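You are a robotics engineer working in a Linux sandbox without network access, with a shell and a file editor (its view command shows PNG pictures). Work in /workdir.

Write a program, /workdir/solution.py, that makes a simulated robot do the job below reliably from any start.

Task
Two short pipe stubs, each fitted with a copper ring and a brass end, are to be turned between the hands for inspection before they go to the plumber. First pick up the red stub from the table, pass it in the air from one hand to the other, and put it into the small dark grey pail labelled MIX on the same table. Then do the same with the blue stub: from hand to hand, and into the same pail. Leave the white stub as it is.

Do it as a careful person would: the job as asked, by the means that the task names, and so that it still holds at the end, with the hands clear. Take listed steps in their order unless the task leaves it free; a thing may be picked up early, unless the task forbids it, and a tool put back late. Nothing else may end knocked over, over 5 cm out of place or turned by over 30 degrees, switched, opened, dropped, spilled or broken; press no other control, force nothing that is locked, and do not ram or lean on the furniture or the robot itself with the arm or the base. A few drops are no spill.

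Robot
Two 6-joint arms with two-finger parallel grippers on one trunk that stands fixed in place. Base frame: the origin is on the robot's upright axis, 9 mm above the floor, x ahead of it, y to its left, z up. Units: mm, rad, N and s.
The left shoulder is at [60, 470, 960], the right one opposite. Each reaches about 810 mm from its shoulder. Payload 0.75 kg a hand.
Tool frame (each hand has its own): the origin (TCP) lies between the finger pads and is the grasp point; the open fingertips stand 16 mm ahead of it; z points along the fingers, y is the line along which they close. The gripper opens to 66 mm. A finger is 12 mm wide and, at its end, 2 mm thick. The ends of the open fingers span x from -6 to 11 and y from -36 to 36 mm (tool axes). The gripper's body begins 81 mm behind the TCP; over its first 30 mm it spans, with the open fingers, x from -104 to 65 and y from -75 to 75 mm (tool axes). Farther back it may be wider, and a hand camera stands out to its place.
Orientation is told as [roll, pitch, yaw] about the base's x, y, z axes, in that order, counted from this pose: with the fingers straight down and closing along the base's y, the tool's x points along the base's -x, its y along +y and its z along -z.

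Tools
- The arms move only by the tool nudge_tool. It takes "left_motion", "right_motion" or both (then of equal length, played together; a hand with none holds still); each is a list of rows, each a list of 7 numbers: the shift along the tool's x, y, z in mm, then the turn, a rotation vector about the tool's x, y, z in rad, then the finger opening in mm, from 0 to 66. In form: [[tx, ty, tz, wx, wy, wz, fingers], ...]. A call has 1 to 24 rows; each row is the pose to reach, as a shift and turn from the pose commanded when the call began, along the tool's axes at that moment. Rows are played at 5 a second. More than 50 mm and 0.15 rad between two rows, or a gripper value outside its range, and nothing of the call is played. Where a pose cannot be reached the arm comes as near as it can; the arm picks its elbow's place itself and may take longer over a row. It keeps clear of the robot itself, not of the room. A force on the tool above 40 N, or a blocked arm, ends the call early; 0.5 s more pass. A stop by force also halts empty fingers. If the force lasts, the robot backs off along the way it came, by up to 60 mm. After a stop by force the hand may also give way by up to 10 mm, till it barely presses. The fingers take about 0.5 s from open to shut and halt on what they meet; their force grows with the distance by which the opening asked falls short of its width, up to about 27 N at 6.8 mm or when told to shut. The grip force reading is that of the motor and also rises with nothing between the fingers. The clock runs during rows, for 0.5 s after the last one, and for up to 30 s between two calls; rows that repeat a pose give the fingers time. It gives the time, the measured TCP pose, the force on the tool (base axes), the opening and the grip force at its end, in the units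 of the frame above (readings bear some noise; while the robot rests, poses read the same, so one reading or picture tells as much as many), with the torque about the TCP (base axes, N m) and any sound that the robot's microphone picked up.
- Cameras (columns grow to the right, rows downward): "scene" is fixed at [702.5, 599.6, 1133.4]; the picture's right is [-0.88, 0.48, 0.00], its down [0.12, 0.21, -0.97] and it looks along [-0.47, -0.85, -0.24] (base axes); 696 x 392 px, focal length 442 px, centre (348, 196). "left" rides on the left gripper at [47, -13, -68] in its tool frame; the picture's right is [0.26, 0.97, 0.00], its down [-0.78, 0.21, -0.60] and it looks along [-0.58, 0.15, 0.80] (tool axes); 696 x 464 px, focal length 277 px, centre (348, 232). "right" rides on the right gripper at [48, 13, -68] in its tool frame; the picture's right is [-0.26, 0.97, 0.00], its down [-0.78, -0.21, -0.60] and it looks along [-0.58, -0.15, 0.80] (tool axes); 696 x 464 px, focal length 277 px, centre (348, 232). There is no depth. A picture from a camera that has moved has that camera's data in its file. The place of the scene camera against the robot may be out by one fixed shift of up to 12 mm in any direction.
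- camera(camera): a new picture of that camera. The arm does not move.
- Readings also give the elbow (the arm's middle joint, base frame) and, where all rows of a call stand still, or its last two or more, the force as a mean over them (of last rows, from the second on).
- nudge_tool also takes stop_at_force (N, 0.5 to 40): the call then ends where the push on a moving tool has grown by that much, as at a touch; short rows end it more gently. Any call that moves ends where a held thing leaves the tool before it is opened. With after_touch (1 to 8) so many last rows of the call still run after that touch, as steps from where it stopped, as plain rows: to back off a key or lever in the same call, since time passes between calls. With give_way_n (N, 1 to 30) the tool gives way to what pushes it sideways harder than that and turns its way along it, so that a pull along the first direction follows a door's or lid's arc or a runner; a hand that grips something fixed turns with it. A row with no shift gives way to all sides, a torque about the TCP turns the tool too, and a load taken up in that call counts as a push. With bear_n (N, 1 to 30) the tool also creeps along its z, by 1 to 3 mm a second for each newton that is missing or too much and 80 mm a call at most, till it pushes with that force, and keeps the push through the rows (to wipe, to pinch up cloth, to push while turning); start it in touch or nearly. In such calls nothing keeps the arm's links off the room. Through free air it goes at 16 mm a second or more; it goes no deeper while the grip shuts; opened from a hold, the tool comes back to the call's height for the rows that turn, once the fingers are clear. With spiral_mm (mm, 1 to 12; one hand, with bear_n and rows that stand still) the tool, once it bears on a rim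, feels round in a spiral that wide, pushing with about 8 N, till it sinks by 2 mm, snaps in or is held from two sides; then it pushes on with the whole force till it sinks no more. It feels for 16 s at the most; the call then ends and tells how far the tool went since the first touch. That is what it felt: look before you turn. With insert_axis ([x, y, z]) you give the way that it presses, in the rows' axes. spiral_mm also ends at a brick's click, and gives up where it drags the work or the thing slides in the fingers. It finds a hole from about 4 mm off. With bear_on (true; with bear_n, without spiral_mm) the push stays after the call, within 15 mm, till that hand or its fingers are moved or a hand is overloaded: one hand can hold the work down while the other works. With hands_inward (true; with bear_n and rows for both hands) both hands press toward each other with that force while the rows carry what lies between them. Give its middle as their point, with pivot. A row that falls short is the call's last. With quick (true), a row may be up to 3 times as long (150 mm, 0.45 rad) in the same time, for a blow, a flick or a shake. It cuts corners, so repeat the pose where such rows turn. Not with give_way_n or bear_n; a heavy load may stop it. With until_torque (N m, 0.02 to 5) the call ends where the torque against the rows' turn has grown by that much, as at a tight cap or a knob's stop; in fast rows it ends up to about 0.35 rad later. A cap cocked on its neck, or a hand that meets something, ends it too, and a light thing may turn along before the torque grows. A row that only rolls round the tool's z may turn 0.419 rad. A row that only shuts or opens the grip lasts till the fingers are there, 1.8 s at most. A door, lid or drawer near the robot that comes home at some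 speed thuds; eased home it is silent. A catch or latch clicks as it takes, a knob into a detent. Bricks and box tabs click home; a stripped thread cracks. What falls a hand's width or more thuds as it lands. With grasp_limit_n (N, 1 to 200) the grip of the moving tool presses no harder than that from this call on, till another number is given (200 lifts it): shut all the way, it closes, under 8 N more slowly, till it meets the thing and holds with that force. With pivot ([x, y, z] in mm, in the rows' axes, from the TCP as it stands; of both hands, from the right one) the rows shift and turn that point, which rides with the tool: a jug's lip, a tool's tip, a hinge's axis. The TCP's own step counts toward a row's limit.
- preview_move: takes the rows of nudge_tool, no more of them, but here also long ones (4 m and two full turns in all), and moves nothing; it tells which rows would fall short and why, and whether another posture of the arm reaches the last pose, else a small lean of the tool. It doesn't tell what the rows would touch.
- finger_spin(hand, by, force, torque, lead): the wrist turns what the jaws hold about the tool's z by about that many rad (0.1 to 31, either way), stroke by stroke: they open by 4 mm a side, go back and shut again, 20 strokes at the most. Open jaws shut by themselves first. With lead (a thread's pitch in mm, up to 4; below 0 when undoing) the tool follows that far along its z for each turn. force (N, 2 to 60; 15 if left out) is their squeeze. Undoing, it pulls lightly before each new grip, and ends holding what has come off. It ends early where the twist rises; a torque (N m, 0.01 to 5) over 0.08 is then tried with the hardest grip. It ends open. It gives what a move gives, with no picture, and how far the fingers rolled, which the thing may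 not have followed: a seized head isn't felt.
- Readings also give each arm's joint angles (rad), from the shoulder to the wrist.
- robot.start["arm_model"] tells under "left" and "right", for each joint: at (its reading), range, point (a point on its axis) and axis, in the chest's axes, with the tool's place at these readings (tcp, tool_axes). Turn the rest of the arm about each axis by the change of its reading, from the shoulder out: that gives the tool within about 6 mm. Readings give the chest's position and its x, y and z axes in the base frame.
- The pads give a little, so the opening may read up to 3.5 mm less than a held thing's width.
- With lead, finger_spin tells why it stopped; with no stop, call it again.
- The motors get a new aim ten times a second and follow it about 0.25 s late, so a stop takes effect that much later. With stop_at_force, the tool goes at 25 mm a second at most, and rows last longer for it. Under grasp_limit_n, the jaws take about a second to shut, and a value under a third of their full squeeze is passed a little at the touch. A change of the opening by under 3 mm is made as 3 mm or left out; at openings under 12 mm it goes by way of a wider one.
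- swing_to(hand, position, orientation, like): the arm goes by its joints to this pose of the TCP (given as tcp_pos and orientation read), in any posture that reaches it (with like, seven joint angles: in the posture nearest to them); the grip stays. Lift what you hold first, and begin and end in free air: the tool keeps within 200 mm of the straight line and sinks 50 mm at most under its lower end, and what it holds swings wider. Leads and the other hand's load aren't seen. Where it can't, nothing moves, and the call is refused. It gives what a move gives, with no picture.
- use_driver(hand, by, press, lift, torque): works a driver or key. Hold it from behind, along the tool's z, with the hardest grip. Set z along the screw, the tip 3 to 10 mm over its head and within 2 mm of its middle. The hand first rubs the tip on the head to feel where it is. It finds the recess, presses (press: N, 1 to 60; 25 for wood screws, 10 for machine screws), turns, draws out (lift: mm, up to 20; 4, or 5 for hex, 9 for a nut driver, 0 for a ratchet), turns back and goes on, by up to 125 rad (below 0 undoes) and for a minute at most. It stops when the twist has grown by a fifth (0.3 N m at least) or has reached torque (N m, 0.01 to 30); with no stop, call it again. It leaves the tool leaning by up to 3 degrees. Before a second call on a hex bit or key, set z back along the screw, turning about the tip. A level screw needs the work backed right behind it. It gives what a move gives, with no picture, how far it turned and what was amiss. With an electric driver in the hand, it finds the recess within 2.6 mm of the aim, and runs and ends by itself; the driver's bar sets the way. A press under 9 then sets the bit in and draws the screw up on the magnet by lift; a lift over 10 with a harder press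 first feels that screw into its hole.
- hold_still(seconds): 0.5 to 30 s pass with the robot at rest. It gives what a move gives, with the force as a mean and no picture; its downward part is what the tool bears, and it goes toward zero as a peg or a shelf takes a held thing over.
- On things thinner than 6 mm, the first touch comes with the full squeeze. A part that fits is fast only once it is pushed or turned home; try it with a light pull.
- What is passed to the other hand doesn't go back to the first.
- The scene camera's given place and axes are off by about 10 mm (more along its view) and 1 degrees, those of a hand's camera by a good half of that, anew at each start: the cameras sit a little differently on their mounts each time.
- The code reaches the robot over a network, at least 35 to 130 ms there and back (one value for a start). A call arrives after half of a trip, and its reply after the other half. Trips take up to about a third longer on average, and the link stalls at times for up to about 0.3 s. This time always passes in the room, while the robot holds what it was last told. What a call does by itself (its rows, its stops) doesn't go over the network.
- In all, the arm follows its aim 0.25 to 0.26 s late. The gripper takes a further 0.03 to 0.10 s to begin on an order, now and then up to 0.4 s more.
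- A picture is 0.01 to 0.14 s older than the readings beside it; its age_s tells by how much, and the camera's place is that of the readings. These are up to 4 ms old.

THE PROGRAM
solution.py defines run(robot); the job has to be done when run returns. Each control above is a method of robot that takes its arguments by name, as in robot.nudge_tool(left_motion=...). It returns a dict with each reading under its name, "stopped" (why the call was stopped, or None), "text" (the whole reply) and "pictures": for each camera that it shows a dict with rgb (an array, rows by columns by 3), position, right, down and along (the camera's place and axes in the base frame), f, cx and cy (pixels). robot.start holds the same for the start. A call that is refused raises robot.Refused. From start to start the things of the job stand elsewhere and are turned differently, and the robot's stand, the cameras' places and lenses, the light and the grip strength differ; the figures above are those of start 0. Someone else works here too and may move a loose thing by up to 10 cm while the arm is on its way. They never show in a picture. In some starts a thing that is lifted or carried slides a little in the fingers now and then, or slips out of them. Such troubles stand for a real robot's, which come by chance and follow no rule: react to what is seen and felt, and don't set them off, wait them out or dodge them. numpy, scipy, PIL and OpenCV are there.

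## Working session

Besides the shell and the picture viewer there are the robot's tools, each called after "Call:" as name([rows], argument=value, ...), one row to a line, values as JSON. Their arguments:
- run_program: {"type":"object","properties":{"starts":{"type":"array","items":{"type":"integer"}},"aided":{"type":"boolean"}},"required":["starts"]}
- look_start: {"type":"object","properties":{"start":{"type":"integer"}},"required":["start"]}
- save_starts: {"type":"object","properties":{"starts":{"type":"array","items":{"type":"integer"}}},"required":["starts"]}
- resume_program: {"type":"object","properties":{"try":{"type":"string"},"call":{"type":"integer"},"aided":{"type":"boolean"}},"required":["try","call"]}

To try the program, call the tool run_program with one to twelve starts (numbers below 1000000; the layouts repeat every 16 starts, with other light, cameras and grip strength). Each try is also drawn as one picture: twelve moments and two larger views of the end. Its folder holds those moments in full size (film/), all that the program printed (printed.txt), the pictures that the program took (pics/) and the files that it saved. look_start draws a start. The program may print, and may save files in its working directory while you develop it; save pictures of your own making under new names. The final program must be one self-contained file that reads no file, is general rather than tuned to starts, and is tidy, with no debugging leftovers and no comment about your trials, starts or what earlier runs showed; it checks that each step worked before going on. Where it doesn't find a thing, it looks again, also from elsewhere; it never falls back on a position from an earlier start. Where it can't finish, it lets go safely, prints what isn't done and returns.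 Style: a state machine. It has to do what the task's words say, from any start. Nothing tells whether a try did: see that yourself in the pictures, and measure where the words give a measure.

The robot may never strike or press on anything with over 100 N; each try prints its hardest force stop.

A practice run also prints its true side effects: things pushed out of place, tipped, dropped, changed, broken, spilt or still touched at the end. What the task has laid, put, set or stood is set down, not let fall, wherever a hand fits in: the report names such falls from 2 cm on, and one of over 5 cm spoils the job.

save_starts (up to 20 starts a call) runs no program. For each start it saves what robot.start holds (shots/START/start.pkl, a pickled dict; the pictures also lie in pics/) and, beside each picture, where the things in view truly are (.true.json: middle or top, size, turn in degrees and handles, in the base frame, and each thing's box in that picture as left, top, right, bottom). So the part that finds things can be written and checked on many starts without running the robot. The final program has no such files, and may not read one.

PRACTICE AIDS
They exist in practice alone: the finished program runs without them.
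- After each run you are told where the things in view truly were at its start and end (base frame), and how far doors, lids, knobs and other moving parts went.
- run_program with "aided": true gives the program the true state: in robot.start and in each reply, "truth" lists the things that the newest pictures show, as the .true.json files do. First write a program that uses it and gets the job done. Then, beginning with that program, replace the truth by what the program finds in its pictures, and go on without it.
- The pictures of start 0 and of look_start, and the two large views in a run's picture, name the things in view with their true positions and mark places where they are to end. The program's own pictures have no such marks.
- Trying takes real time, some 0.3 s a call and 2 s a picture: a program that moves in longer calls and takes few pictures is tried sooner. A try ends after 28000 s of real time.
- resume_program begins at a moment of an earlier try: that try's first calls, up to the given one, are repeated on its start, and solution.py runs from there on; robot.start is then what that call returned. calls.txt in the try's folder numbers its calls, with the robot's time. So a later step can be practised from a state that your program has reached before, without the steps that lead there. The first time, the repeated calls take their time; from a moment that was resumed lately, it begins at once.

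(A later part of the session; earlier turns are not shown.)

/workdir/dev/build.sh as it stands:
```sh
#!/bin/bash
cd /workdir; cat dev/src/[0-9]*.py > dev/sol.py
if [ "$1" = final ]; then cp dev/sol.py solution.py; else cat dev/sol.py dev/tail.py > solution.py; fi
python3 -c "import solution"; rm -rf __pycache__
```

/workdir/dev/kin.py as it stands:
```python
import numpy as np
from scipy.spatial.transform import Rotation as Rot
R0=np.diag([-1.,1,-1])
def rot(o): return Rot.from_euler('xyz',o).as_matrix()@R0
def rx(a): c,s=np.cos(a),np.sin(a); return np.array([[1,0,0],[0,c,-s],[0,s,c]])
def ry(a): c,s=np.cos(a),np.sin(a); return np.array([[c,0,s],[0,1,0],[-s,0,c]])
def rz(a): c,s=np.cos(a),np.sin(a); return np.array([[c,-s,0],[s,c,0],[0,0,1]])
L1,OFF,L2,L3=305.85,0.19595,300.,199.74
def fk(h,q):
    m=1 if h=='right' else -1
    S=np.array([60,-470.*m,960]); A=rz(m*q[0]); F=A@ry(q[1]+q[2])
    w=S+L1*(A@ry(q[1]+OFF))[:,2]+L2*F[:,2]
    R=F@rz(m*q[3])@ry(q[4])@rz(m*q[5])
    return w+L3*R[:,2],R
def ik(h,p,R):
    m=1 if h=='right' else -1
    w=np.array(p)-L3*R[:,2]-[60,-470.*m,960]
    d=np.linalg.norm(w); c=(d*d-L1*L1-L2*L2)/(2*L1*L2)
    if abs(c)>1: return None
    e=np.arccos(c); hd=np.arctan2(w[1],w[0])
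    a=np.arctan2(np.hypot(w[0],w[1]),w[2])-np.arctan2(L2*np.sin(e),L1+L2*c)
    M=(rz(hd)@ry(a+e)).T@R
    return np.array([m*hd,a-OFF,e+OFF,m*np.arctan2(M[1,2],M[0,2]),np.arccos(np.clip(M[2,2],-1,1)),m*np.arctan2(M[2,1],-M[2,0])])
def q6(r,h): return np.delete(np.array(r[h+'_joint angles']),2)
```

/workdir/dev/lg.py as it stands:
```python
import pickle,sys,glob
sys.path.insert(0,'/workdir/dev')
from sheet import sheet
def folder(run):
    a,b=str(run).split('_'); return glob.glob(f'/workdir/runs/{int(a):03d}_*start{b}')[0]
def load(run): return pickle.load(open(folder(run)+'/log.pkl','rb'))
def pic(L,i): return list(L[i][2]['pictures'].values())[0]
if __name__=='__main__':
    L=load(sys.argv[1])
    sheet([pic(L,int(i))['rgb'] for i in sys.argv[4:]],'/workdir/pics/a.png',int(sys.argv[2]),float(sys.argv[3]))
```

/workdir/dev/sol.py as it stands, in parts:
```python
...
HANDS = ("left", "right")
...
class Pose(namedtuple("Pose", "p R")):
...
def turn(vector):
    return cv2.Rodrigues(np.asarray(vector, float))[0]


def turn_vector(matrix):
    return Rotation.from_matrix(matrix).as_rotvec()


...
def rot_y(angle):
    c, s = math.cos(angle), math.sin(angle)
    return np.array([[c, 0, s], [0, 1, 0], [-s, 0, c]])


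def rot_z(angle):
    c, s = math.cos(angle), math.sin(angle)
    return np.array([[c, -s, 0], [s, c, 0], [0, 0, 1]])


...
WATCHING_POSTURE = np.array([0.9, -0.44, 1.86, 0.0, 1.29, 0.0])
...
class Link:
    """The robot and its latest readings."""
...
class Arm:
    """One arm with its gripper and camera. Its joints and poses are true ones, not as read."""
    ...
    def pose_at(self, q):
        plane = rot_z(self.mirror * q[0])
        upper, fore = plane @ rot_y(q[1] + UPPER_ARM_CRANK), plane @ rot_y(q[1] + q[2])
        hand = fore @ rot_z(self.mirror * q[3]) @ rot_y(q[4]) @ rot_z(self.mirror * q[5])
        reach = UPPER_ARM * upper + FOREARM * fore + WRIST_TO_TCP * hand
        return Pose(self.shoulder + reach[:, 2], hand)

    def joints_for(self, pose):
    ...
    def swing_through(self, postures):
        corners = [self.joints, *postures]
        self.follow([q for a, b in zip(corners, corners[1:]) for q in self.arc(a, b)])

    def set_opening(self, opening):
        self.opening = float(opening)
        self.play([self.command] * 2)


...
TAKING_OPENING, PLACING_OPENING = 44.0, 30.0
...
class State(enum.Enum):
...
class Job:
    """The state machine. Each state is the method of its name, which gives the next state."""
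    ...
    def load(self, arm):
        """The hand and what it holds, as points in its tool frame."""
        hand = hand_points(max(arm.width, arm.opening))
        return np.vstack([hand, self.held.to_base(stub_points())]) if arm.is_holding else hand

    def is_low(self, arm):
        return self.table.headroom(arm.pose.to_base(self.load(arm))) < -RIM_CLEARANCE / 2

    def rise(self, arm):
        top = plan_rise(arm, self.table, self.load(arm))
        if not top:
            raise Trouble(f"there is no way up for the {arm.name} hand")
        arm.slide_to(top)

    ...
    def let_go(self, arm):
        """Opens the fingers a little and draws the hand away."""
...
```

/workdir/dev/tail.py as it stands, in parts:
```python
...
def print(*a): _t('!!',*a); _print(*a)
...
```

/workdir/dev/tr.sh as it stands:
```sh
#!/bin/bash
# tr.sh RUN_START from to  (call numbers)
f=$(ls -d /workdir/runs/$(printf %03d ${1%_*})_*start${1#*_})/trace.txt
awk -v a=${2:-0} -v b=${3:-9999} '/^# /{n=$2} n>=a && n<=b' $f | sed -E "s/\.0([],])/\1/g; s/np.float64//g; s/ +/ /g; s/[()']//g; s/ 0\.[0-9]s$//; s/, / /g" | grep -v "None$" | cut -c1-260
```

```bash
        return self.view_of(self.link.picture(self.name), self.read_joints, self.width)
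''','''    def shoot(self):
        return self.link.picture(self.name), self.read_joints

    def look(self):
        return self.view_of(*self.shoot(), self.width)
''')
sub('tail.py','def _s1(r,view,colour,level,ld):','def _s1(r,view,colour,*a):')
sub('tail.py',"_wrap(_G,'find_lying_stub',_s1);","_wrap(_G,'find_lying_stub',_s1); _wrap(_G,'find_standing_stub',_s1);")
s=open('tail.py').read()
a=s.index("_wrap(_G,'plan_pick'"); b=s.index("_wrap(Arm,'slide_to'")
s=s[:a]+'''_wrap(_G,'plan_pick',lambda c,arm,*a:c.plan and (arm.name,round(float(c.cost),1),c.plan.way.along,round(np.degrees(c.plan.way.pitch)),'flip'*c.plan.way.flipped,c.plan.tool.to_base(FINGERTIP),c.plan.opening))
_wrap(_G,'plan_handover',lambda r,g,t,tab,held,*a:r and ((r[0]@held).p,(r[0]@held).R[:,0]*100,g.joints_for(r[0])*100,t.joints_for(r[0]@held@r[1])*100))
_wrap(_G,'plan_placing',lambda r,arm,tab,held,*a:r.plan and (arm.name,round(float(r.cost),1),r.plan.down.to_base(free_end(held))-tab.pail.p,r.plan.down.R@held.R[:,0]*100,arm.joints_for(r.plan.down)*100))
'''+s[b:]
open('tail.py','w').write(s)
E
bash build.sh
cat > t9.py <<'E'
from world import *
np.set_printoptions(precision=2)
def setq(a,q): a.link.readings=dict(a.link.readings); a.link.readings[a.name+'_joint angles']=np.insert(q,2,0)
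if __name__=='__main__':
  for s in map(int,sys.argv[1:]):
    (L,R),T=world(s); print(s)
    for c,off in (('red',np.array([28.,0,0])),('blue',np.zeros(3))):
        t0=time.time(); pc,g=plan_pick(L,T,c,ways_to_pass_on()); st=T.stubs.pop(c); t1=time.time()
        tc,eg=plan_taking(R,T,off); t2=time.time()
        held=g.tool.inverse(); a,b=plan_handover(L,R,T,held,eg); t3=time.time()
        print('  G %.1f'%pc,g.way.along,round(np.degrees(g.way.pitch)),'F'*g.way.flipped,'H',((a@held).to_base([47.5,0,0])-[0,0,T.level]).round(),(a@held).R[:,0].round(1),L.joints_for(a)[2:].round(1),R.joints_for(a@held@b)[2:].round(1),'%.1f %.1f %.1fs'%(t1-t0,t2-t1,t3-t2))
        held=b.inverse(); cost,p=plan_placing(R,T,held,off)
        fr=axes_along((R.shoulder - T.pail.p) * [1, 1, 0], UP); st=p.down@held
        path=np.vstack([between(p.above,p.down,t).to_base(np.vstack([held.to_base(stub_points()),hand_points(30)])) for t in np.linspace(0,1,20)])
        print('  P %.1f'%cost,round(np.degrees(np.arcsin(-eg.R[0,2]))),(st.to_base([-11,0,0])-T.pail.p).round(),(st.R[:,0]@fr)[:2],'gaps hand %.0f stub %.0f path %.0f other %.0f'%(T.pail_gap(p.down.to_base(hand_points(30)),True),T.pail_gap(st.to_base(stub_points()),True),T.pail_gap(path,True),T.stubs_gap(path)),R.joints_for(p.down)[2:].round(1),R.joints_for(p.above)[2].round(2))
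        T.stubs[c]=Pose(st.to_base([-11,0,0])+11*UP,UPRIGHT)
E
python3 t9.py 0 2 4 7 8 10 13 15
```

```text
0
  G 0.2 0.0 0  H [370.  40. 195.] [ 0.4 -0.7  0.5] [ 1.7  0.8  1.  -1. ] [1.5 1.  0.8 0.4] 0.0 0.1 0.4s
  P 0.1 68 [27.  0.  4.] [-0.  0.] gaps hand 21 stub 18 path 18 other 108 [ 1.1 -0.2  1.   0.7] 1.1
  G 0.2 0.0 15  H [370.  40. 215.] [ 0.2 -0.4  0.9] [ 1.4  1.1  1.5 -1.5] [1.3 0.4 0.9 0.3] 0.0 2.6 0.5s
  P 2.0 68 [-18.  -9.   5.] [-0.14  0.  ] gaps hand 13 stub 25 path 13 other 17 [ 1.  -0.2  1.1  0.7] 1.04
2
  G 0.2 0.0 15  H [400.  40. 215.] [-0.  -0.5  0.9] [ 1.7  0.9  0.8 -1.5] [ 1.4  0.9  0.8 -1.2] 0.0 0.1 0.6s
  P 0.1 68 [27.  0.  4.] [-0.  0.] gaps hand 21 stub 18 path 18 other 111 [ 1.  -0.2  1.   0.7] 1.03
  G 0.2 0.0 15  H [400.  40. 215.] [-0.  -0.5  0.9] [ 1.7  0.9  0.8 -1.5] [ 1.4  0.9  0.8 -1.2] 0.0 4.0 0.6s
  P 2.0 68 [-9.  0.  4.] [-0.  0.] gaps hand 10 stub 35 path 10 other 13 [ 1.2 -0.3  0.9  0.7] 1.03
4
  G 0.4 0.0 0  H [400.  80. 195.] [-0.  -0.7  0.7] [ 1.5  0.9  1.3 -1.6] [1.2 0.  0.7 1.6] 0.0 0.5 0.5s
  P 1.4 68 [27.  9.  6.] [0.14 0.  ] gaps hand 13 stub 18 path 13 other 147 [ 0.9 -0.3  0.9  0.7] 0.95
  G 2.7 0.0 15  H [400.  80. 195.] [ 0.4 -0.6  0.7] [ 1.5  0.8  1.2 -1.2] [ 1.2  1.1  0.9 -0.7] 0.0 2.5 0.5s
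  P 3.0 68 [-9. -0.  4.] [-0. -0.] gaps hand 9 stub 35 path 9 other 13 [ 0.9 -0.   1.   0. ] 1.09
7
  G 0.2 0.0 -15  H [400.  40. 195.] [-0.  -0.9  0.5] [ 1.3  0.9  1.5 -1.3] [1.5 0.5 0.7 1.7] 0.0 1.9 0.4s
  P 9.4 68 [27. 27.  8.] [0.28 0.  ] gaps hand 8 stub 7 path 7 other 133 [ 0.6  0.   0.8 -0. ] 1.07
  G 0.0 0.0 0  H [400.  80. 195.] [ 0.4 -0.7  0.5] [ 1.7  0.8  1.1 -1. ] [1.3 0.7 0.7 0.7] 0.0 2.2 0.4s
  P 7.4 56 [0. 0. 4.] [0. 0.] gaps hand 6 stub 43 path 6 other 16 [0.6 0.  0.9 0. ] 1.06
8
  G 2.9 42.25 15  H [400. -80. 215.] [-0.  -0.5  0.9] [ 1.1  0.6  0.9 -1. ] [ 1.7  1.   0.9 -1.6] 0.0 1.1 0.5s
  P 2.2 68 [18. 18.  5.] [0.14 0.  ] gaps hand 14 stub 20 path 14 other 141 [ 0.9  0.   0.8 -0. ] 0.96
  G 2.7 0.0 0  H [400. -80. 195.] [ 0.6 -0.4  0.7] [ 1.4 -0.8  0.7  1.2] [1.2 0.7 1.4 0.1] 0.0 3.0 0.3s
  P 5.1 68 [ 0. -9.  4.] [0. 0.] gaps hand 10 stub 34 path 10 other 9 [ 0.7 -0.2  1.2  0.6] 1.08
10
  G 0.2 0.0 -15  H [370.  80. 195.] [-0.  -0.9  0.5] [ 1.5  0.9  1.4 -1.5] [1.4 0.4 0.7 1.9] 0.0 0.5 0.4s
  P 2.0 68 [27.  9.  5.] [0.14 0.  ] gaps hand 12 stub 16 path 12 other 153 [ 0.8 -0.3  1.   0.7] 1.18
  G 0.0 0.0 0  H [340.  40. 195.] [ 0.4 -0.7  0.5] [ 1.8  0.8  1.  -0.9] [1.5 1.  0.8 0.4] 0.0 2.5 0.4s
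  P 3.8 68 [-9.  0.  4.] [-0.  0.] gaps hand 10 stub 35 path 10 other 13 [ 0.7 -0.2  1.2  0.7] 1.08
13
  G 0.2 0.0 15  H [370.  40. 215.] [ 0.3 -0.4  0.9] [ 1.8  1.1  0.9 -1.4] [ 1.3  0.7  0.9 -0.4] 0.0 0.1 0.5s
  P 0.1 68 [27.  0.  4.] [-0.  0.] gaps hand 22 stub 16 path 16 other 136 [ 1.3 -0.3  0.9  0.7] 1.24
  G 0.2 0.0 15  H [370.  40. 215.] [ 0.3 -0.4  0.9] [ 1.8  1.1  0.9 -1.4] [ 1.3  0.7  0.9 -0.4] 0.0 2.0 0.5s
  P 1.6 68 [-9.  9.  6.] [ 0.14 -0.  ] gaps hand 17 stub 31 path 17 other 14 [ 0.9  0.3  1.5 -2.3] 1.04
15
  G 0.3 0.0 15  H [310.   0. 215.] [ 0.2 -0.4  0.9] [ 1.5  1.1  1.3 -1.5] [1.6 0.4 0.8 0.3] 0.0 0.4 0.5s
  P 1.8 68 [27.  9.  5.] [ 0.14 -0.  ] gaps hand 12 stub 16 path 12 other 115 [ 0.9 -0.3  0.9  0.7] 0.94
  G 0.0 0.0 0  H [310.   0. 195.] [ 0.6 -0.4  0.7] [ 1.9 -1.   0.6  1.6] [1.3 0.7 1.2 0.2] 0.0 2.7 0.5s
  P 3.0 68 [-9. -0.  4.] [0. 0.] gaps hand 9 stub 35 path 9 other 13 [ 0.9 -0.   1.   0. ] 1.07
```

Call:
run_program(starts=[1,8,10,13], aided=true)

```text
start 1: the program ran to its end; ended at 220 s after 121 calls; force stops 0; side effects: none; picture: runs/007_start1/film.png
truly, at the start (base frame, mm): pipe stub with ring middle [419.0, 129.0, 770.0], turned -92.0 degrees; mixing pail middle [502.0, -38.0, 822.0], turned -113.0 degrees; pipe stub with ring middle [382.0, 87.0, 770.0], turned -92.0 degrees; pipe stub with ring middle [373.0, -70.0, 770.0], turned -92.0 degrees; socket case right catch middle [321.0, 340.0, 816.0], turned to 0.0 degrees (shut 0.0, open 80.0); socket case lid middle [415.0, 415.0, 832.0], turned to -0.0 degrees (shut 0.0, open 100.0); socket case middle [416.0, 415.0, 790.0], turned -92.0 degrees; socket case left catch middle [325.0, 496.0, 816.0], turned to 0.0 degrees (shut 0.0,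 open 80.0)
truly, at the end (base frame, mm): pipe stub with ring middle [519.0, -38.0, 820.0], turned -156.0 degrees; mixing pail middle [502.0, -38.0, 822.0], turned -113.0 degrees; pipe stub with ring middle [485.0, -59.0, 820.0], turned -156.0 degrees; socket case right catch middle [321.0, 340.0, 816.0], turned to 0.0 degrees (shut 0.0, open 80.0); socket case lid middle [415.0, 415.0, 832.0], turned to -0.0 degrees (shut 0.0, open 100.0); pipe stub with ring middle [373.0, -70.0, 770.0], turned -92.0 degrees; socket case middle [416.0, 415.0, 790.0], turned -92.0 degrees
truly, parts that move: socket case right catch turns from 0 (shut) to 80 (open) degrees: 0 at the start, 0 to 0 on the way, 0 at the end; socket case lid turns from 0 (shut) to 100 (open) degrees: -0 at the start, -0 to -0 on the way, -0 at the end; socket case left catch turns from 0 (shut) to 80 (open) degrees: 0 at the start, 0 to 0 on the way, 0 at the end; marking case lid turns from 0 (shut) to 100 (open) degrees: -0 at the start, -0 to -0 on the way, -0 at the end

start 8: the program ran to its end; ended at 214 s after 117 calls; force stops 0; side effects: none; picture: runs/007_start8/film.png
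truly, at the start (base frame, mm): pipe stub with ring middle [337.0, 135.0, 762.0], turned -89.0 degrees; mixing pail middle [450.0, 57.0, 814.0], turned -87.0 degrees; pipe stub with ring middle [294.0, 64.0, 762.0], turned -95.0 degrees; socket case right catch middle [229.0, 340.0, 808.0], turned to 0.0 degrees (shut 0.0, open 80.0); socket case lid middle [318.0, 421.0, 824.0], turned to -0.0 degrees (shut 0.0, open 100.0); pipe stub with ring middle [302.0, -66.0, 762.0], turned -89.0 degrees; socket case middle [320.0, 421.0, 782.0], turned -89.0 degrees; socket case left catch middle [225.0, 496.0, 808.0], turned to 0.0 degrees (shut 0.0, open 80.0); marking case lid middle [664.0, 299.0, 834.0], turned to -0.0 degrees (shut 0.0, open 100.0); marking case middle [663.0, 299.0, 787.0], turned 91.0 degrees
truly, at the end (base frame, mm): pipe stub with ring middle [468.0, 73.0, 812.0], turned -104.0 degrees; mixing pail middle [450.0, 57.0, 814.0], turned -87.0 degrees; pipe stub with ring middle [447.0, 50.0, 812.0], turned -104.0 degrees; socket case right catch middle [229.0, 340.0, 808.0], turned to 0.0 degrees (shut 0.0, open 80.0); socket case lid middle [318.0, 421.0, 824.0], turned to -0.0 degrees (shut 0.0, open 100.0); pipe stub with ring middle [302.0, -66.0, 762.0], turned -89.0 degrees; socket case middle [320.0, 421.0, 782.0], turned -89.0 degrees
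truly, parts that move: socket case right catch turns from 0 (shut) to 80 (open) degrees: 0 at the start, 0 to 0 on the way, 0 at the end; socket case lid turns from 0 (shut) to 100 (open) degrees: -0 at the start, -0 to -0 on the way, -0 at the end; socket case left catch turns from 0 (shut) to 80 (open) degrees: 0 at the start, 0 to 0 on the way, 0 at the end; marking case lid turns from 0 (shut) to 100 (open) degrees: -0 at the start, -0 to -0 on the way, -0 at the end; marking case left catch turns from 0 (shut) to 80 (open) degrees: 0 at the start, 0 to 0 on the way, 0 at the end

start 10: the program ran to its end; ended at 222 s after 123 calls; force stops 0; side effects: none; picture: runs/007_start10/film.png
truly, at the start (base frame, mm): pipe stub with ring middle [368.0, 66.0, 779.0], turned 78.0 degrees; mixing pail middle [501.0, 8.0, 832.0], turned -98.0 degrees; pipe stub with ring middle [315.0, 67.0, 779.0], turned -92.0 degrees; pipe stub with ring middle [331.0, -84.0, 779.0], turned -92.0 degrees; socket case right catch middle [279.0, 326.0, 826.0], turned to 0.0 degrees (shut 0.0, open 80.0); socket case lid middle [372.0, 402.0, 842.0], turned to -0.0 degrees (shut 0.0, open 100.0); socket case middle [374.0, 402.0, 799.0], turned -92.0 degrees; socket case left catch middle [283.0, 482.0, 826.0], turned to 0.0 degrees (shut 0.0, open 80.0)
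truly, at the end (base frame, mm): pipe stub with ring middle [504.0, 6.0, 784.0], turned -91.0 degrees; mixing pail middle [501.0, 8.0, 832.0], turned -98.0 degrees; pipe stub with ring middle [527.0, 23.0, 830.0], turned -167.0 degrees; socket case right catch middle [279.0, 326.0, 826.0], turned to 0.0 degrees (shut 0.0, open 80.0); socket case lid middle [372.0, 402.0, 842.0], turned to -0.0 degrees (shut 0.0, open 100.0); pipe stub with ring middle [331.0, -84.0, 779.0], turned -92.0 degrees; socket case middle [374.0, 402.0, 799.0], turned -92.0 degrees
truly, parts that move: socket case right catch turns from 0 (shut) to 80 (open) degrees: 0 at the start, 0 to 0 on the way, 0 at the end; socket case lid turns from 0 (shut) to 100 (open) degrees: -0 at the start, -0 to -0 on the way, -0 at the end; socket case left catch turns from 0 (shut) to 80 (open) degrees: 0 at the start, 0 to 0 on the way, 0 at the end; marking case lid turns from 0 (shut) to 100 (open) degrees: -0 at the start, -0 to -0 on the way, -0 at the end; marking case left catch turns from 0 (shut) to 80 (open) degrees: 0 at the start, 0 to 0 on the way, 0 at the end; marking case right catch turns from 0 (shut) to 80 (open) degrees: 0 at the start, 0 to 0 on the way, 0 at the end

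start 13: the program ran to its end; ended at 225 s after 129 calls; force stops 0; side effects: none; picture: runs/007_start13/film.png
truly, at the start (base frame, mm): pipe stub with ring middle [393.0, 60.0, 776.0], turned -100.0 degrees; mixing pail middle [498.0, -127.0, 828.0], turned 125.0 degrees; pipe stub with ring middle [330.0, 31.0, 776.0], turned -93.0 degrees; socket case right catch middle [310.0, 302.0, 822.0], turned to 0.0 degrees (shut 0.0, open 80.0); pipe stub with ring middle [364.0, -107.0, 776.0], turned -91.0 degrees; socket case lid middle [404.0, 378.0, 838.0], turned to -0.0 degrees (shut 0.0, open 100.0); socket case middle [405.0, 378.0, 796.0], turned -91.0 degrees; socket case left catch middle [314.0, 458.0, 822.0], turned to 0.0 degrees (shut 0.0, open 80.0)
truly, at the end (base frame, mm): pipe stub with ring middle [522.0, -126.0, 826.0], turned 144.0 degrees; mixing pail middle [498.0, -127.0, 828.0], turned 125.0 degrees; pipe stub with ring middle [489.0, -124.0, 826.0], turned 144.0 degrees; socket case right catch middle [310.0, 302.0, 822.0], turned to 0.0 degrees (shut 0.0, open 80.0); socket case lid middle [404.0, 378.0, 838.0], turned to -0.0 degrees (shut 0.0, open 100.0); pipe stub with ring middle [364.0, -107.0, 776.0], turned -91.0 degrees; socket case middle [405.0, 378.0, 796.0], turned -91.0 degrees
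truly, parts that move: socket case right catch turns from 0 (shut) to 80 (open) degrees: 0 at the start, 0 to 0 on the way, 0 at the end; socket case lid turns from 0 (shut) to 100 (open) degrees: -0 at the start, -0 to -0 on the way, -0 at the end; socket case left catch turns from 0 (shut) to 80 (open) degrees: 0 at the start, 0 to 0 on the way, 0 at the end; marking case lid turns from 0 (shut) to 100 (open) degrees: -0 at the start, -0 to -0 on the way, -0 at the end
SET_DOWN: the red stub has slid in the fingers
```

```bash
cd /workdir/dev; grep -n "==\|!!" ../runs/007_start10/trace.txt | tr '\n' ' '; awk '/== CARRY/{n++} n==1' ../runs/007_start10/trace.txt | grep -m1 "^#" | cut -c1-20;  bash tr.sh 7_10 56 76; echo; awk '/== CARRY/{n++} n==1' ../runs/007_start13/trace.txt | grep -m1 "^#" | cut -c1-20; bash tr.sh 7_13 55 66
```

```text
1:== SURVEY 31:== LOCATE 38:== CHOOSE 42:== APPROACH 69:== PICK_UP 75:== PRESENT 86:== TAKE 105:== HAND_OFF 109:== CARRY 121:== SET_DOWN 135:== CONFIRM 141:== LOCATE 151:== CHOOSE 160:== APPROACH 183:== PICK_UP 189:== PRESENT 202:== TAKE 219:== HAND_OFF 223:== CARRY 234:== SET_DOWN 248:== CONFIRM 254:== FINISH # 58 left 13 t 102.7
# 56 left 2 t 98.2 F [-15.8 8.5 -0.8] w 30.0 16.0 
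# 57 left 4 t 99.6 F [3.3 -0.4 6.4] w 30.0 16.0 
 slide_to [377.7 124.7 941. ] err [-0.5 -0.2 0.8] [-0.4 -0.4 0.3]
== CARRY
# 58 left 13 t 102.7 F [7.8 -6.2 5.7] w 66.0 15.6 
# 59 cam right [pipe [360 93 994] 114 21 mixi [501 8 832] -98 0 pipe [315 67 779] -92 2 pipe [331 -84 779] -92 2]
 find_held_stub [360.2 85. 999.8] ax [ 37.2 -92.6 -7.3] m0.98 d0.3 pad [86.4 -0.5 0.3] -> [86.3 0.4 -1.4] pitch 68 -> 29
 plan_placing right 8 [ 18. -18. 11.] [-2.1 55.8 83. ] [ 78.9 103.9 56.6 20.  107.3 -66.1]
# 60 right 24 t 109.3 F [-12.2 -12.9 -2.5] w 66.0 15.6 
# 61 right 1 t 110.0 F [-9.2 -9.4 -1.3] w 66.0 15.6 
# 62 cam right [pipe [507 14 968] -73 84 mixi [501 8 832] -98 0 pipe [315 67 779] -92 2 pipe [331 -84 779] -92 2]
 find_held_stub [507. 4.4 971.9] ax [-17.3 39. 90.5] m0.97 d0.3 pad [86.3 0.4 -1.4] -> [86.3 -0.6 -0.2] pitch 29 -> 28
# 63 cam left [pipe [507 14 968] -73 84 mixi [501 8 832] -98 0 pipe [315 67 779] -92 2 pipe [331 -84 779] -92 2]
 find_pail [496.2 2.5 899.7] m0.97 d1.3
== SET_DOWN
# 64 right 3 t 111.6 F [-17.9 -19.6 -8.1] w 66.0 15.6 
 slide_to [ 496.1 16.1 1020.3] err [-1.1 2.5 -0. ] [0.  0.1 0.1]
# 65 right 7 t 113.6 F [-21.3 -19.8 -4.7] w 66.0 15.6 
 slide_to [502.5 22.9 969.7] err [ 1.8 -1.4 -1.2] [-0.2 -0.1 0.4]
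# 66 cam left [pipe [511 16 919] -82 79 mixi [501 8 832] -98 0 pipe [315 67 779] -92 2 pipe [331 -84 779] -92 2]
 find_pail [496.3 2.2 899.3] m0.95 d1.3
# 67 cam right [pipe [511 16 919] -82 79 mixi [501 8 832] -98 0 pipe [315 67 779] -92 2 pipe [331 -84 779] -92 2]
 find_held_stub [511.1 7.6 922. ] ax [-11.7 44.1 89. ] m0.97 d0.3 pad [86.3 -0.6 -0.2] -> [86.5 -0.2 -0.9] pitch 28 -> 29
# 68 right 11 t 116.8 F [-25.3 -25.8 -2.8] w 66.0 15.6 
 slide_to [513.3 35.1 876.2] err [-0.1 1.1 -0.1] [ 0.2 -0.1 -0.1]
# 69 right 2 t 118.0 F [-24.5 -25.9 -2.2] w 66.0 30.4 
# 70 right 16 t 121.7 F [15.4 14.4 1] w 66.0 30.4 
 slide_to [ 496.1 16.1 1020.3] err [ 1.4 -0.9 -2.4] [-0.3 0.4 0.1]
== CONFIRM
# 71 right 16 t 125.5 F [7.4 8.3 7.3] w 66.0 65.6 
# 72 left 24 t 130.9 F [-10.7 10.2 -3] w 66.0 65.6 
# 73 cam left [pipe [504 6 784] -91 90 mixi [501 8 832] -98 0 pipe [315 67 779] -92 2 pipe [331 -84 779] -92 2]
 find_pail [497.7 0.7 897.7] m1.00 d0.6
 find_stub_in_pail [496.6 -36.4 792.8] [-5.8 85.2 52.1]
== LOCATE
# 74 left 3 t 132.4 F [12.2 -14.1 1.6] w 66.0 65.6 
# 75 cam left [pipe [504 6 784] -91 90 mixi [501 8 832] -98 0 pipe [315 67 779] -92 2 pipe [331 -84 779] -92 2]
 find_pail [498.3 1.4 897.9] m1.00 d0.6
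 find_lying_stub white [324. -89.6 776.8] ax [ 4.4 99.8 -4.5] m0.82 d2.2
# 76 left 8 t 134.9 F [10.2 -12.5 4.3] w 66.0 65.6 

# 56 left 14 t 99.5 
# 55 left 4 t 96.1 F [3.2 -1.7 5.9] w 29.9 15.6 
 slide_to [399.8 69.1 933.7] err [-0.1 -0.3 3.8] [ 0.1 -0.3 0.2]
== CARRY
# 56 left 14 t 99.5 F [6.7 -7.1 3.9] w 65.8 15.6 
# 57 cam right [pipe [382 58 1008] 115 14 mixi [498 -127 828] 125 0 pipe [330 31 776] -93 2 pipe [364 -107 776] -91 2]
 find_held_stub [ 376.8 58.1 1023.7] ax [ 38.4 -91.9 9.1] m0.95 d1.0 pad [86.4 0.3 -0.5] -> [92.3 2.8 -5.2] pitch 68 -> 122
 plan_placing right 0 [27. 0. 4.] [ -0. 0. 100.] [ 76.5 57.9 141.  -50.7 76.9 -224.3]
# 58 right 19 t 104.3 F [-15.2 -13.9 -4.8] w 65.8 15.6 
# 59 cam right [pipe [533 -123 966] -21 98 mixi [498 -127 828] 125 0 pipe [330 31 776] -93 2 pipe [364 -107 776] -91 2]
 find_held_stub [ 518.8 -121.2 974.8] ax [ 0.2 -0.8 100. ] m0.92 d1.0 pad [92.3 2.8 -5.2] -> [92.4 2.7 -5.1] pitch 122 -> 122
 find_pail [ 492.5 -127.9 895.6] m0.81 d0.8
# 60 cam left [pipe [533 -123 966] -21 98 mixi [498 -127 828] 125 0 pipe [330 31 776] -93 2 pipe [364 -107 776] -91 2]
 find_pail [ 492.7 -124.9 897.8] m0.94 d1.7
== SET_DOWN
# 61 right 3 t 106.1 F [18.2 17.3 3.2] w 65.8 15.6 
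 slide_to [ 517.6 -128.1 1027.3] err [ 0.9 0.2 -2.9] [ 0.1 -0.2 0. ]
# 62 right 7 t 108.1 F [2.6 1.9 5.5] w 65.8 15.6 
 slide_to [ 517.6 -128.1 978.3] err [-0.5 -0.2 1.6] [-0.  0.  0.1]
# 63 cam left [pipe [533 -130 917] -22 98 mixi [498 -127 828] 125 0 pipe [330 31 776] -93 2 pipe [364 -107 776] -91 2]
 find_pail [ 493.7 -127. 895.8] m0.89 d1.8
# 64 cam right [pipe [533 -130 917] -22 98 mixi [498 -127 828] 125 0 pipe [330 31 776] -93 2 pipe [364 -107 776] -91 2]
 find_held_stub [ 526.7 -129.1 927.2] ax [-13.1 1.5 99.1] m0.95 d0.9 pad [92.4 2.7 -5.1] -> [90. 2.4 -3.5] pitch 122 -> 115
!! SET_DOWN: the red stub has slid in the fingers
== RECOVER
== LOCATE
# 65 right 7 t 110.6 F [-0.3 -1.5 -9.6] w 65.8 15.6 
 slide_to [ 517.2 -128.2 1026.1] err [-0.2 0.4 -2. ] [-0.2 -0.1 0.1]
# 66 right 6 t 112.5 F [1.3 2.2 -8.4] w 65.8 15.6 
```

```bash
cd /workdir/dev; cat > ed.py <<'E'
def sub(f,a,b,n=1):
    import glob
    f=glob.glob(f'/workdir/dev/src/{f}*')[0] if f[0].isdigit() else f
    s=open(f).read(); assert a in s,(f,a); open(f,'w').write(s.replace(a,b) if n==0 else s.replace(a,b,n))
E
python3 - <<'E'
from ed import sub
sub('60','''    def let_go(self, arm):
        """Opens the fingers a little and draws the hand away."""
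        if self.is_low(arm):
            arm.set_opening(max(arm.opening, PLACING_OPENING))
            self.rise(arm)
        else:
            arm.set_opening(max(arm.opening, TAKING_OPENING))
''','''    def let_go(self, arm, opening):
        """Opens the fingers so far and draws the hand away."""
        arm.set_opening(opening)
        if self.is_low(arm):
            self.rise(arm)
        else:
''')
sub('60','self.let_go(self.giver)','self.let_go(self.giver, TAKING_OPENING)')
sub('60','''                self.let_go(arm)
        return State.LOCATE''','''                self.let_go(arm, max(arm.opening, PLACING_OPENING))
        return State.LOCATE''')
sub('60','''            self.let_go(arm)
        return State.FINISH''','''            self.let_go(arm, TAKING_OPENING)
        return State.FINISH''')
E
bash build.sh; cat > t15.py <<'E'
from util import *
import glob
R=[]
for f in sorted(glob.glob('/workdir/runs/0*/log.pkl')):
    if int(f.split('/')[3][:3])<5: continue
    L=pickle.load(open(f,'rb'))
    for n,k,rep in L[1:]:
        if n!='nudge_tool' or rep['stopped']: continue
        h='left' if 'left_motion' in k else 'right'
        R.append((rep[h+'_joint angles'][3],np.linalg.norm(rep[h+'_ft_force']),f.split('/')[3]))
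q=np.array([r[0] for r in R]); F=np.array([r[1] for r in R])
for a in np.arange(0.5,1.6,0.1):
    m=(q>=a)&(q<a+0.1)
    if m.any(): print('%.1f'%a,m.sum(),np.percentile(F[m],[50,90,100]).round(),R[np.flatnonzero(m)[F[m].argmax()]])
E
python3 t15.py
```

```text
0.5 2 [36. 36. 36.] (0.559, np.float64(36.24320625993236), '007_start10')
0.6 4 [35. 36. 37.] (0.693, np.float64(36.572393960472425), '006_start7')
0.7 10 [33. 33. 34.] (0.745, np.float64(33.754110860752945), '006_start7')
0.8 16 [24. 30. 32.] (0.822, np.float64(31.792137392757976), '006_start2')
0.9 56 [22. 28. 30.] (0.956, np.float64(30.162393804205927), '005_start0')
1.0 113 [23. 27. 30.] (1.047, np.float64(30.10830450224655), '006_start7')
1.1 88 [18. 25. 29.] (1.134, np.float64(29.338200353804936), '006_start9')
1.2 147 [19. 22. 25.] (1.295, np.float64(25.15988871199553), '006_start2')
1.3 158 [10. 22. 28.] (1.361, np.float64(27.53797378167101), '006_start1')
1.4 77 [14. 19. 23.] (1.403, np.float64(23.394657509782014), '007_start13')
1.5 50 [17. 20. 22.] (1.511, np.float64(22.25061796894639), '006_start4')
```

```bash
cd /workdir/dev; cat sol.py - > ../solution.py <<'E'
def run(robot):
    j=Job(robot); j.giver.swing_through([WATCHING_POSTURE]); out=[]
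    for a in (j.taker,j.giver):
        a.swing_through([np.array([0.8,0.5,1.1,0,0.9,0])])
        for q in ([0.8,0.9,0.58,0,0.9,0],[0.8,0.5,1.1,0,0.7,0],[0.85,0.9,0.65,0,0.5,0],[0.8,0.7,0.7,0,0.9,0],[0.8,0.5,1.1,0,0.9,0]):
            try: a.swing_through([np.array(q)])
            except Trouble as t: print(t)
            out.append(round(np.linalg.norm(j.link.readings[a.name+'_ft_force'])))
        a.swing_through([WATCHING_POSTURE])
    print(out)
E
```

```text
(no output)
```

Call:
run_program(starts=[2,23,39,55], aided=true)

```text
start 2: the program ran to its end; ended at 34 s after 15 calls; force stops 3, the hardest at 40 N; side effects: none; picture: runs/008_start2/film.png
truly, at the start (base frame, mm): pipe stub with ring middle [416.0, 92.0, 772.0], turned -84.0 degrees; mixing pail middle [496.0, -71.0, 824.0], turned 179.0 degrees; pipe stub with ring middle [361.0, 36.0, 772.0], turned -84.0 degrees; socket case right catch middle [293.0, 289.0, 818.0], turned to 0.0 degrees (shut 0.0, open 80.0); pipe stub with ring middle [396.0, -111.0, 772.0], turned -84.0 degrees; large wrench socket middle [361.0, 289.0, 780.0], turned -87.0 degrees; socket case lid middle [376.0, 376.0, 834.0], turned to -0.0 degrees (shut 0.0, open 100.0); socket case middle [378.0, 376.0, 791.0], turned -84.0 degrees; socket case left catch middle [277.0, 444.0, 818.0], turned to 0.0 degrees (shut 0.0, open 80.0)
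truly, at the end (base frame, mm): pipe stub with ring middle [416.0, 92.0, 772.0], turned -84.0 degrees; mixing pail middle [496.0, -71.0, 824.0], turned 179.0 degrees; pipe stub with ring middle [361.0, 36.0, 772.0], turned -84.0 degrees; socket case right catch middle [293.0, 289.0, 818.0], turned to 0.0 degrees (shut 0.0, open 80.0); socket case lid middle [376.0, 376.0, 834.0], turned to -0.0 degrees (shut 0.0, open 100.0); socket case left catch middle [277.0, 444.0, 818.0], turned to 0.0 degrees (shut 0.0, open 80.0); socket case middle [378.0, 376.0, 791.0], turned -84.0 degrees; pipe stub with ring middle [396.0, -111.0, 772.0], turned -84.0 degrees
truly, parts that move: socket case right catch turns from 0 (shut) to 80 (open) degrees: 0 at the start, 0 to 0 on the way, 0 at the end; socket case lid turns from 0 (shut) to 100 (open) degrees: -0 at the start, -0 to -0 on the way, -0 at the end; socket case left catch turns from 0 (shut) to 80 (open) degrees: 0 at the start, 0 to 0 on the way, 0 at the end; marking case lid turns from 0 (shut) to 100 (open) degrees: -0 at the start, -0 to -0 on the way, -0 at the end; marking case right catch turns from 0 (shut) to 80 (open) degrees: 0 at the start, 0 to 0 on the way, 0 at the end
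the right hand didn't get through: stopped in row 3 (right hand): the force on the tool passed its limit at 40 N (the readings are from after the stop); the commanded pose is now the measured one
the right hand didn't get through: stopped in row 4 (right hand): the force on the tool passed its limit at 40 N (the readings are from after the stop); the commanded pose is now the measured one
the left hand didn't get through: stopped in row 5 (left hand): the force on the tool passed its limit at 40 N (the readings are from after the stop); the commanded pose is now the measured one
[36, 38, 12, 34, 27, 34, 29, 5, 33, 25]

start 23: the program ran to its end; ended at 35 s after 15 calls; force stops 0; side effects: none; picture: runs/008_start23/film.png
truly, at the start (base frame, mm): pipe stub with ring middle [416.0, 95.0, 770.0], turned 78.0 degrees; mixing pail middle [550.0, 35.0, 823.0], turned -94.0 degrees; pipe stub with ring middle [350.0, 65.0, 770.0], turned 86.0 degrees; pipe stub with ring middle [390.0, -71.0, 770.0], turned -90.0 degrees; socket case right catch middle [329.0, 337.0, 817.0], turned to 0.0 degrees (shut 0.0, open 80.0); socket case lid middle [420.0, 415.0, 833.0], turned to -0.0 degrees (shut 0.0, open 100.0); socket case middle [422.0, 415.0, 790.0], turned -90.0 degrees; socket case left catch middle [329.0, 493.0, 817.0], turned to 0.0 degrees (shut 0.0, open 80.0)
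truly, at the end (base frame, mm): pipe stub with ring middle [416.0, 95.0, 770.0], turned 78.0 degrees; mixing pail middle [550.0, 35.0, 823.0], turned -94.0 degrees; pipe stub with ring middle [350.0, 65.0, 770.0], turned 86.0 degrees; socket case right catch middle [329.0, 337.0, 817.0], turned to 0.0 degrees (shut 0.0, open 80.0); socket case lid middle [420.0, 415.0, 833.0], turned to -0.0 degrees (shut 0.0, open 100.0); pipe stub with ring middle [390.0, -71.0, 770.0], turned -90.0 degrees; socket case left catch middle [329.0, 493.0, 817.0], turned to 0.0 degrees (shut 0.0, open 80.0); socket case middle [422.0, 415.0, 790.0], turned -90.0 degrees
truly, parts that move: socket case right catch turns from 0 (shut) to 80 (open) degrees: 0 at the start, 0 to 0 on the way, 0 at the end; socket case lid turns from 0 (shut) to 100 (open) degrees: -0 at the start, -0 to -0 on the way, -0 at the end; socket case left catch turns from 0 (shut) to 80 (open) degrees: 0 at the start, 0 to 0 on the way, 0 at the end; marking case lid turns from 0 (shut) to 100 (open) degrees: -0 at the start, -0 to -0 on the way, -0 at the end; marking case left catch turns from 0 (shut) to 80 (open) degrees: 0 at the start, 0 to 0 on the way, 0 at the end
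[36, 28, 34, 31, 26, 31, 26, 29, 16, 26]

start 39: the program ran to its end; ended at 34 s after 15 calls; force stops 0; side effects: none; picture: runs/008_start39/film.png
truly, at the start (base frame, mm): pipe stub with ring middle [416.0, 95.0, 762.0], turned 78.0 degrees; mixing pail middle [550.0, 35.0, 815.0], turned -94.0 degrees; pipe stub with ring middle [350.0, 65.0, 762.0], turned 86.0 degrees; socket case right catch middle [329.0, 337.0, 809.0], turned to 0.0 degrees (shut 0.0, open 80.0); pipe stub with ring middle [390.0, -71.0, 762.0], turned -90.0 degrees; socket case lid middle [420.0, 415.0, 825.0], turned to -0.0 degrees (shut 0.0, open 100.0); socket case middle [422.0, 415.0, 782.0], turned -90.0 degrees; socket case left catch middle [329.0, 493.0, 809.0], turned to 0.0 degrees (shut 0.0, open 80.0)
truly, at the end (base frame, mm): pipe stub with ring middle [416.0, 95.0, 762.0], turned 78.0 degrees; mixing pail middle [550.0, 35.0, 815.0], turned -94.0 degrees; pipe stub with ring middle [350.0, 65.0, 762.0], turned 86.0 degrees; socket case right catch middle [329.0, 337.0, 809.0], turned to 0.0 degrees (shut 0.0, open 80.0); socket case lid middle [420.0, 415.0, 825.0], turned to -0.0 degrees (shut 0.0, open 100.0); pipe stub with ring middle [390.0, -71.0, 762.0], turned -90.0 degrees; socket case left catch middle [329.0, 493.0, 809.0], turned to 0.0 degrees (shut 0.0, open 80.0); socket case middle [422.0, 415.0, 782.0], turned -90.0 degrees
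truly, parts that move: socket case right catch turns from 0 (shut) to 80 (open) degrees: 0 at the start, 0 to 0 on the way, 0 at the end; socket case lid turns from 0 (shut) to 100 (open) degrees: -0 at the start, -0 to -0 on the way, -0 at the end; socket case left catch turns from 0 (shut) to 80 (open) degrees: 0 at the start, 0 to 0 on the way, 0 at the end; marking case lid turns from 0 (shut) to 100 (open) degrees: -0 at the start, -0 to -0 on the way, -0 at the end; marking case left catch turns from 0 (shut) to 80 (open) degrees: 0 at the start, 0 to 0 on the way, 0 at the end
[34, 27, 33, 35, 28, 29, 26, 28, 32, 25]

start 55: the program ran to its end; ended at 36 s after 15 calls; force stops 0; side effects: none; picture: runs/008_start55/film.png
truly, at the start (base frame, mm): pipe stub with ring middle [416.0, 95.0, 767.0], turned 78.0 degrees; mixing pail middle [550.0, 36.0, 820.0], turned -94.0 degrees; pipe stub with ring middle [350.0, 65.0, 767.0], turned 86.0 degrees; pipe stub with ring middle [390.0, -71.0, 767.0], turned -90.0 degrees; socket case right catch middle [329.0, 337.0, 814.0], turned to 0.0 degrees (shut 0.0, open 80.0); socket case lid middle [420.0, 415.0, 830.0], turned to -0.0 degrees (shut 0.0, open 100.0); socket case left catch middle [329.0, 493.0, 814.0], turned to 0.0 degrees (shut 0.0, open 80.0)
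truly, at the end (base frame, mm): pipe stub with ring middle [416.0, 95.0, 767.0], turned 78.0 degrees; mixing pail middle [550.0, 36.0, 820.0], turned -94.0 degrees; pipe stub with ring middle [350.0, 65.0, 767.0], turned 86.0 degrees; socket case right catch middle [329.0, 337.0, 814.0], turned to 0.0 degrees (shut 0.0, open 80.0); socket case lid middle [420.0, 415.0, 830.0], turned to -0.0 degrees (shut 0.0, open 100.0); pipe stub with ring middle [390.0, -71.0, 767.0], turned -90.0 degrees; socket case left catch middle [329.0, 493.0, 814.0], turned to 0.0 degrees (shut 0.0, open 80.0); socket case middle [422.0, 415.0, 787.0], turned -90.0 degrees
truly, parts that move: socket case right catch turns from 0 (shut) to 80 (open) degrees: 0 at the start, 0 to 0 on the way, 0 at the end; socket case lid turns from 0 (shut) to 100 (open) degrees: -0 at the start, -0 to -0 on the way, -0 at the end; socket case left catch turns from 0 (shut) to 80 (open) degrees: 0 at the start, 0 to 0 on the way, 0 at the end; marking case lid turns from 0 (shut) to 100 (open) degrees: -0 at the start, -0 to -0 on the way, -0 at the end; marking case left catch turns from 0 (shut) to 80 (open) degrees: 0 at the start, 0 to 0 on the way, 0 at the end
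[21, 27, 33, 34, 25, 29, 26, 29, 27, 16]
```

```bash
cd /workdir/dev; cat > t16.py <<'E'
from util import *
import glob
def jac(a,q,seven=False):
    p=a.pose_at(q); J=np.zeros((6,6))
    for i in range(6):
        d=np.zeros(6); d[i]=1e-5; p2=a.pose_at(q+d); J[:3,i]=(p2.p-p.p)/1e-5/1000; J[3:,i]=turn_vector(p2.R@p.R.T)/1e-5
    if seven:
        ax=(rot_z(a.mirror*q[0])@rot_y(q[1]))[:,2]; J=np.c_[J,np.r_[np.cross(ax,(p.p-a.shoulder)/1000),ax]]
    return J
D=[]
for f in sorted(glob.glob('/workdir/runs/0*/log.pkl')):
    run=f.split('/')[3]
    if int(run[:3])<5: continue
    L=pickle.load(open(f,'rb'))
    class RB: start=L[0][2]
    link=Link(RB); A={h:Arm(link,h) for h in HANDS}; cmd={h:A[h].pose for h in HANDS}
    for n,k,rep in L[1:]:
        if n!='nudge_tool': continue
        link.readings=rep; h='left' if 'left_motion' in k else 'right'; r=k[h+'_motion'][-1]; a=A[h]
        cmd[h]=cmd[h]@Pose(np.array(r[:3]),turn(r[3:6]))
        if rep['stopped']: cmd[h]=a.pose; continue
        q=a.joints_for(cmd[h])
        if q is not None: D.append((run,h,a.read_joints,q-a.read_joints,np.r_[rep[h+'_ft_force'],rep[h+'_moment']],jac(a,a.read_joints,True)))
pickle.dump(D,open('fr.pkl','wb'))
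np.set_printoptions(precision=2)
for d in D:
    if d[0] in('006_start2','006_start7') and d[1]=='right' and d[2][2]<1.15: print(d[0][-1],d[2][[1,2,4]],(d[3]*1000).round(),d[5].T@d[4],round(np.linalg.norm(d[4][:3])))
E
python3 t16.py
```

```text
2 [0.54 0.98 1.2 ] [ -1.   5.  -1.  -9. -11.   0.] [-0.35  1.09  4.46  0.27  3.89  0.   -0.23] 18
2 [0.54 0.98 1.19] [-1.  5. -1. -9. -7.  0.] [-0.44  0.87  2.81  0.21  2.45  0.05 -0.27] 10
2 [0.54 0.99 1.19] [  0. -32.   8.  -9.  -3.   2.] [ 1.4  -0.49 -5.82  0.   -5.16  0.02  1.1 ] 27
2 [0.76 1.06 1.03] [  1.  16. -14. -11.  -7.   7.] [-1.24  1.9   6.44  0.05  5.03 -0.06 -1.01] 24
2 [0.78 1.04 1.03] [ -4.  10.  -2. -11.  -8.   3.] [-0.25  1.84  6.54  0.53  5.19  0.04 -0.06] 25
2 [0.78 1.04 1.03] [ -2. -25.  16. -11.  -8.   7.] [ 1.39 -0.8  -4.36 -0.03 -3.49 -0.04  1.04] 19
2 [0.78 1.04 1.03] [ -2. -25.  16.  -9.  -8.   7.] [ 0.8  -2.04 -3.6   0.06 -2.11  0.06  0.64] 12
2 [0.76 0.99 1.11] [ -2. -40.   4.  -7.  -6.  -3.] [-0.16  5.28  3.68  0.22  0.82 -0.02  0.03] 10
2 [0.54 0.99 1.19] [  5. -38.  -3.  -4.   1.  -6.] [-0.09  5.29  3.69  0.33  0.74  0.03  0.1 ] 10
2 [0.59 1.15 1.67] [ 6.  8. -5.  1.  2. -4.] [ 3.3   0.78  5.2  -1.4   4.13  0.05  2.26] 25
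2 [0.5  1.02 1.23] [  3.   9.  -2. -10. -14.   1.] [ 0.84  2.71  7.3  -0.25  5.67  0.01  0.64] 26
2 [0.5  1.03 1.22] [  2. -32.  22. -11. -13.   1.] [-0.73 -2.06 -6.56  0.44 -4.78  0.08 -0.45] 26
2 [0.79 0.95 1.11] [ -4.  36.   1. -15.   3.   6.] [ 1.76 -4.94  1.08  0.35  3.44 -0.08  1.47] 22
2 [0.54 1.03 1.26] [ -1. -39.  12.  -2.   1.   5.] [-0.78 -0.43 -6.1   0.21 -5.66 -0.04 -0.72] 27
2 [0.53 1.02 1.26] [  4. -41.  -6.  -7.   1.  -2.] [ 0.17  5.78  3.71 -0.6   0.47 -0.01 -0.2 ] 11
2 [0.83 0.93 1.17] [ 0.  6. -8. -9. -4.  4.] [ 1.47  2.83  7.33 -0.29  5.95  0.06  0.99] 28
2 [0.83 0.92 1.17] [-1. 11. -7. -5.  3.  8.] [ 1.08 -0.26  2.59 -0.08  2.68 -0.07  0.74] 14
2 [0.84 0.92 1.17] [ 4. 16. -7. -5.  3.  5.] [ 0.03 -1.27  1.64 -0.16  2.4  -0.04  0.08] 12
2 [0.84 0.92 1.17] [ 4. 16. -8. -5.  5.  5.] [-0.47 -1.61 -3.47  0.3  -2.4   0.03 -0.2 ] 14
2 [0.85 0.82 1.26] [  2.  10. -12.  -9.   6.   9.] [ 1.9   4.21  7.94 -0.12  5.93  0.05  1.22] 32
2 [0.52 1.02 1.26] [  2. -28.  -7.  -6.  10.   7.] [-1.58 -1.22 -7.    0.15 -6.1  -0.06 -1.29] 29
7 [0.53 1.04 0.8 ] [  1.   4.   1.  -9. -14.   8.] [ 0.23  2.15  6.21 -0.02  4.48  0.    0.13] 24
7 [0.58 1.01 0.76] [  1.   8.  -3. -11. -13.   8.] [ 0.36  2.    6.19  0.01  4.5  -0.03  0.24] 25
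7 [0.57 1.05 0.74] [  0. -35.   6.  -9.  -5.  -0.] [ 0.56 -0.32 -5.91  0.1  -4.32 -0.02  0.41] 29
7 [1.   0.66 0.84] [  2.  12. -17.  -1.   1.  -0.] [ 0.54  3.28  6.83 -0.03  5.45 -0.11  0.23] 35
7 [1.01 0.65 0.83] [ -5.   9. -13.   2.  -5.  -0.] [ 0.26  4.12  7.3  -0.08  5.81 -0.07  0.06] 34
7 [1.01 0.66 0.82] [ -5.   9. -18.   4.   7.   2.] [ 0.11 -2.47 -4.31  0.09 -3.18  0.02  0.12] 21
7 [0.95 0.69 0.86] [ -3. -43.  18.  -1. -10.  -1.] [ 0.2  -0.82 -6.04 -0.06 -5.91 -0.1   0.04] 37
7 [0.56 1.05 0.74] [ -1. -35.  12. -10.  -8.   3.] [ 0.8  -0.74 -6.33  0.15 -4.56 -0.04  0.6 ] 30
7 [0.56 1.05 0.8 ] [  0.   1.   1.  -1. -14.  -1.] [ 0.55  1.99  6.13  0.08  4.44 -0.07  0.39] 24
7 [0.54 1.09 0.78] [ -0. -35.  11. -10. -10.   3.] [ 0.49  0.5  -4.89  0.04 -3.84  0.    0.36] 26
7 [0.94 0.74 0.86] [  3.  20. -23.  -9.  10.   3.] [-0.08  2.72  6.58  0.04  5.19  0.01 -0.03] 33
7 [0.95 0.71 0.87] [-3. 17. -7. -4.  4. -0.] [ 0.86  1.22  5.63  0.18  5.01 -0.03  0.55] 33
7 [0.95 0.72 0.87] [-3. 18.  6. -7. -3.  3.] [ 0.43 -2.59  0.5   0.04  1.45 -0.02  0.23] 15
7 [0.95 0.73 0.86] [-3. 18. -5. -7.  6.  3.] [-0.54 -3.32 -5.5  -0.07 -3.85  0.06 -0.31] 24
7 [0.91 0.74 0.91] [ -3. -43.  19.  -7.  -8.   3.] [ 0.46 -0.79 -5.98  0.19 -5.76  0.09  0.39] 34
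7 [0.53 1.09 0.79] [ -1. -31.  12. -11. -16.   2.] [ 1.02 -1.1  -6.38  0.17 -4.43  0.    0.81] 28
```

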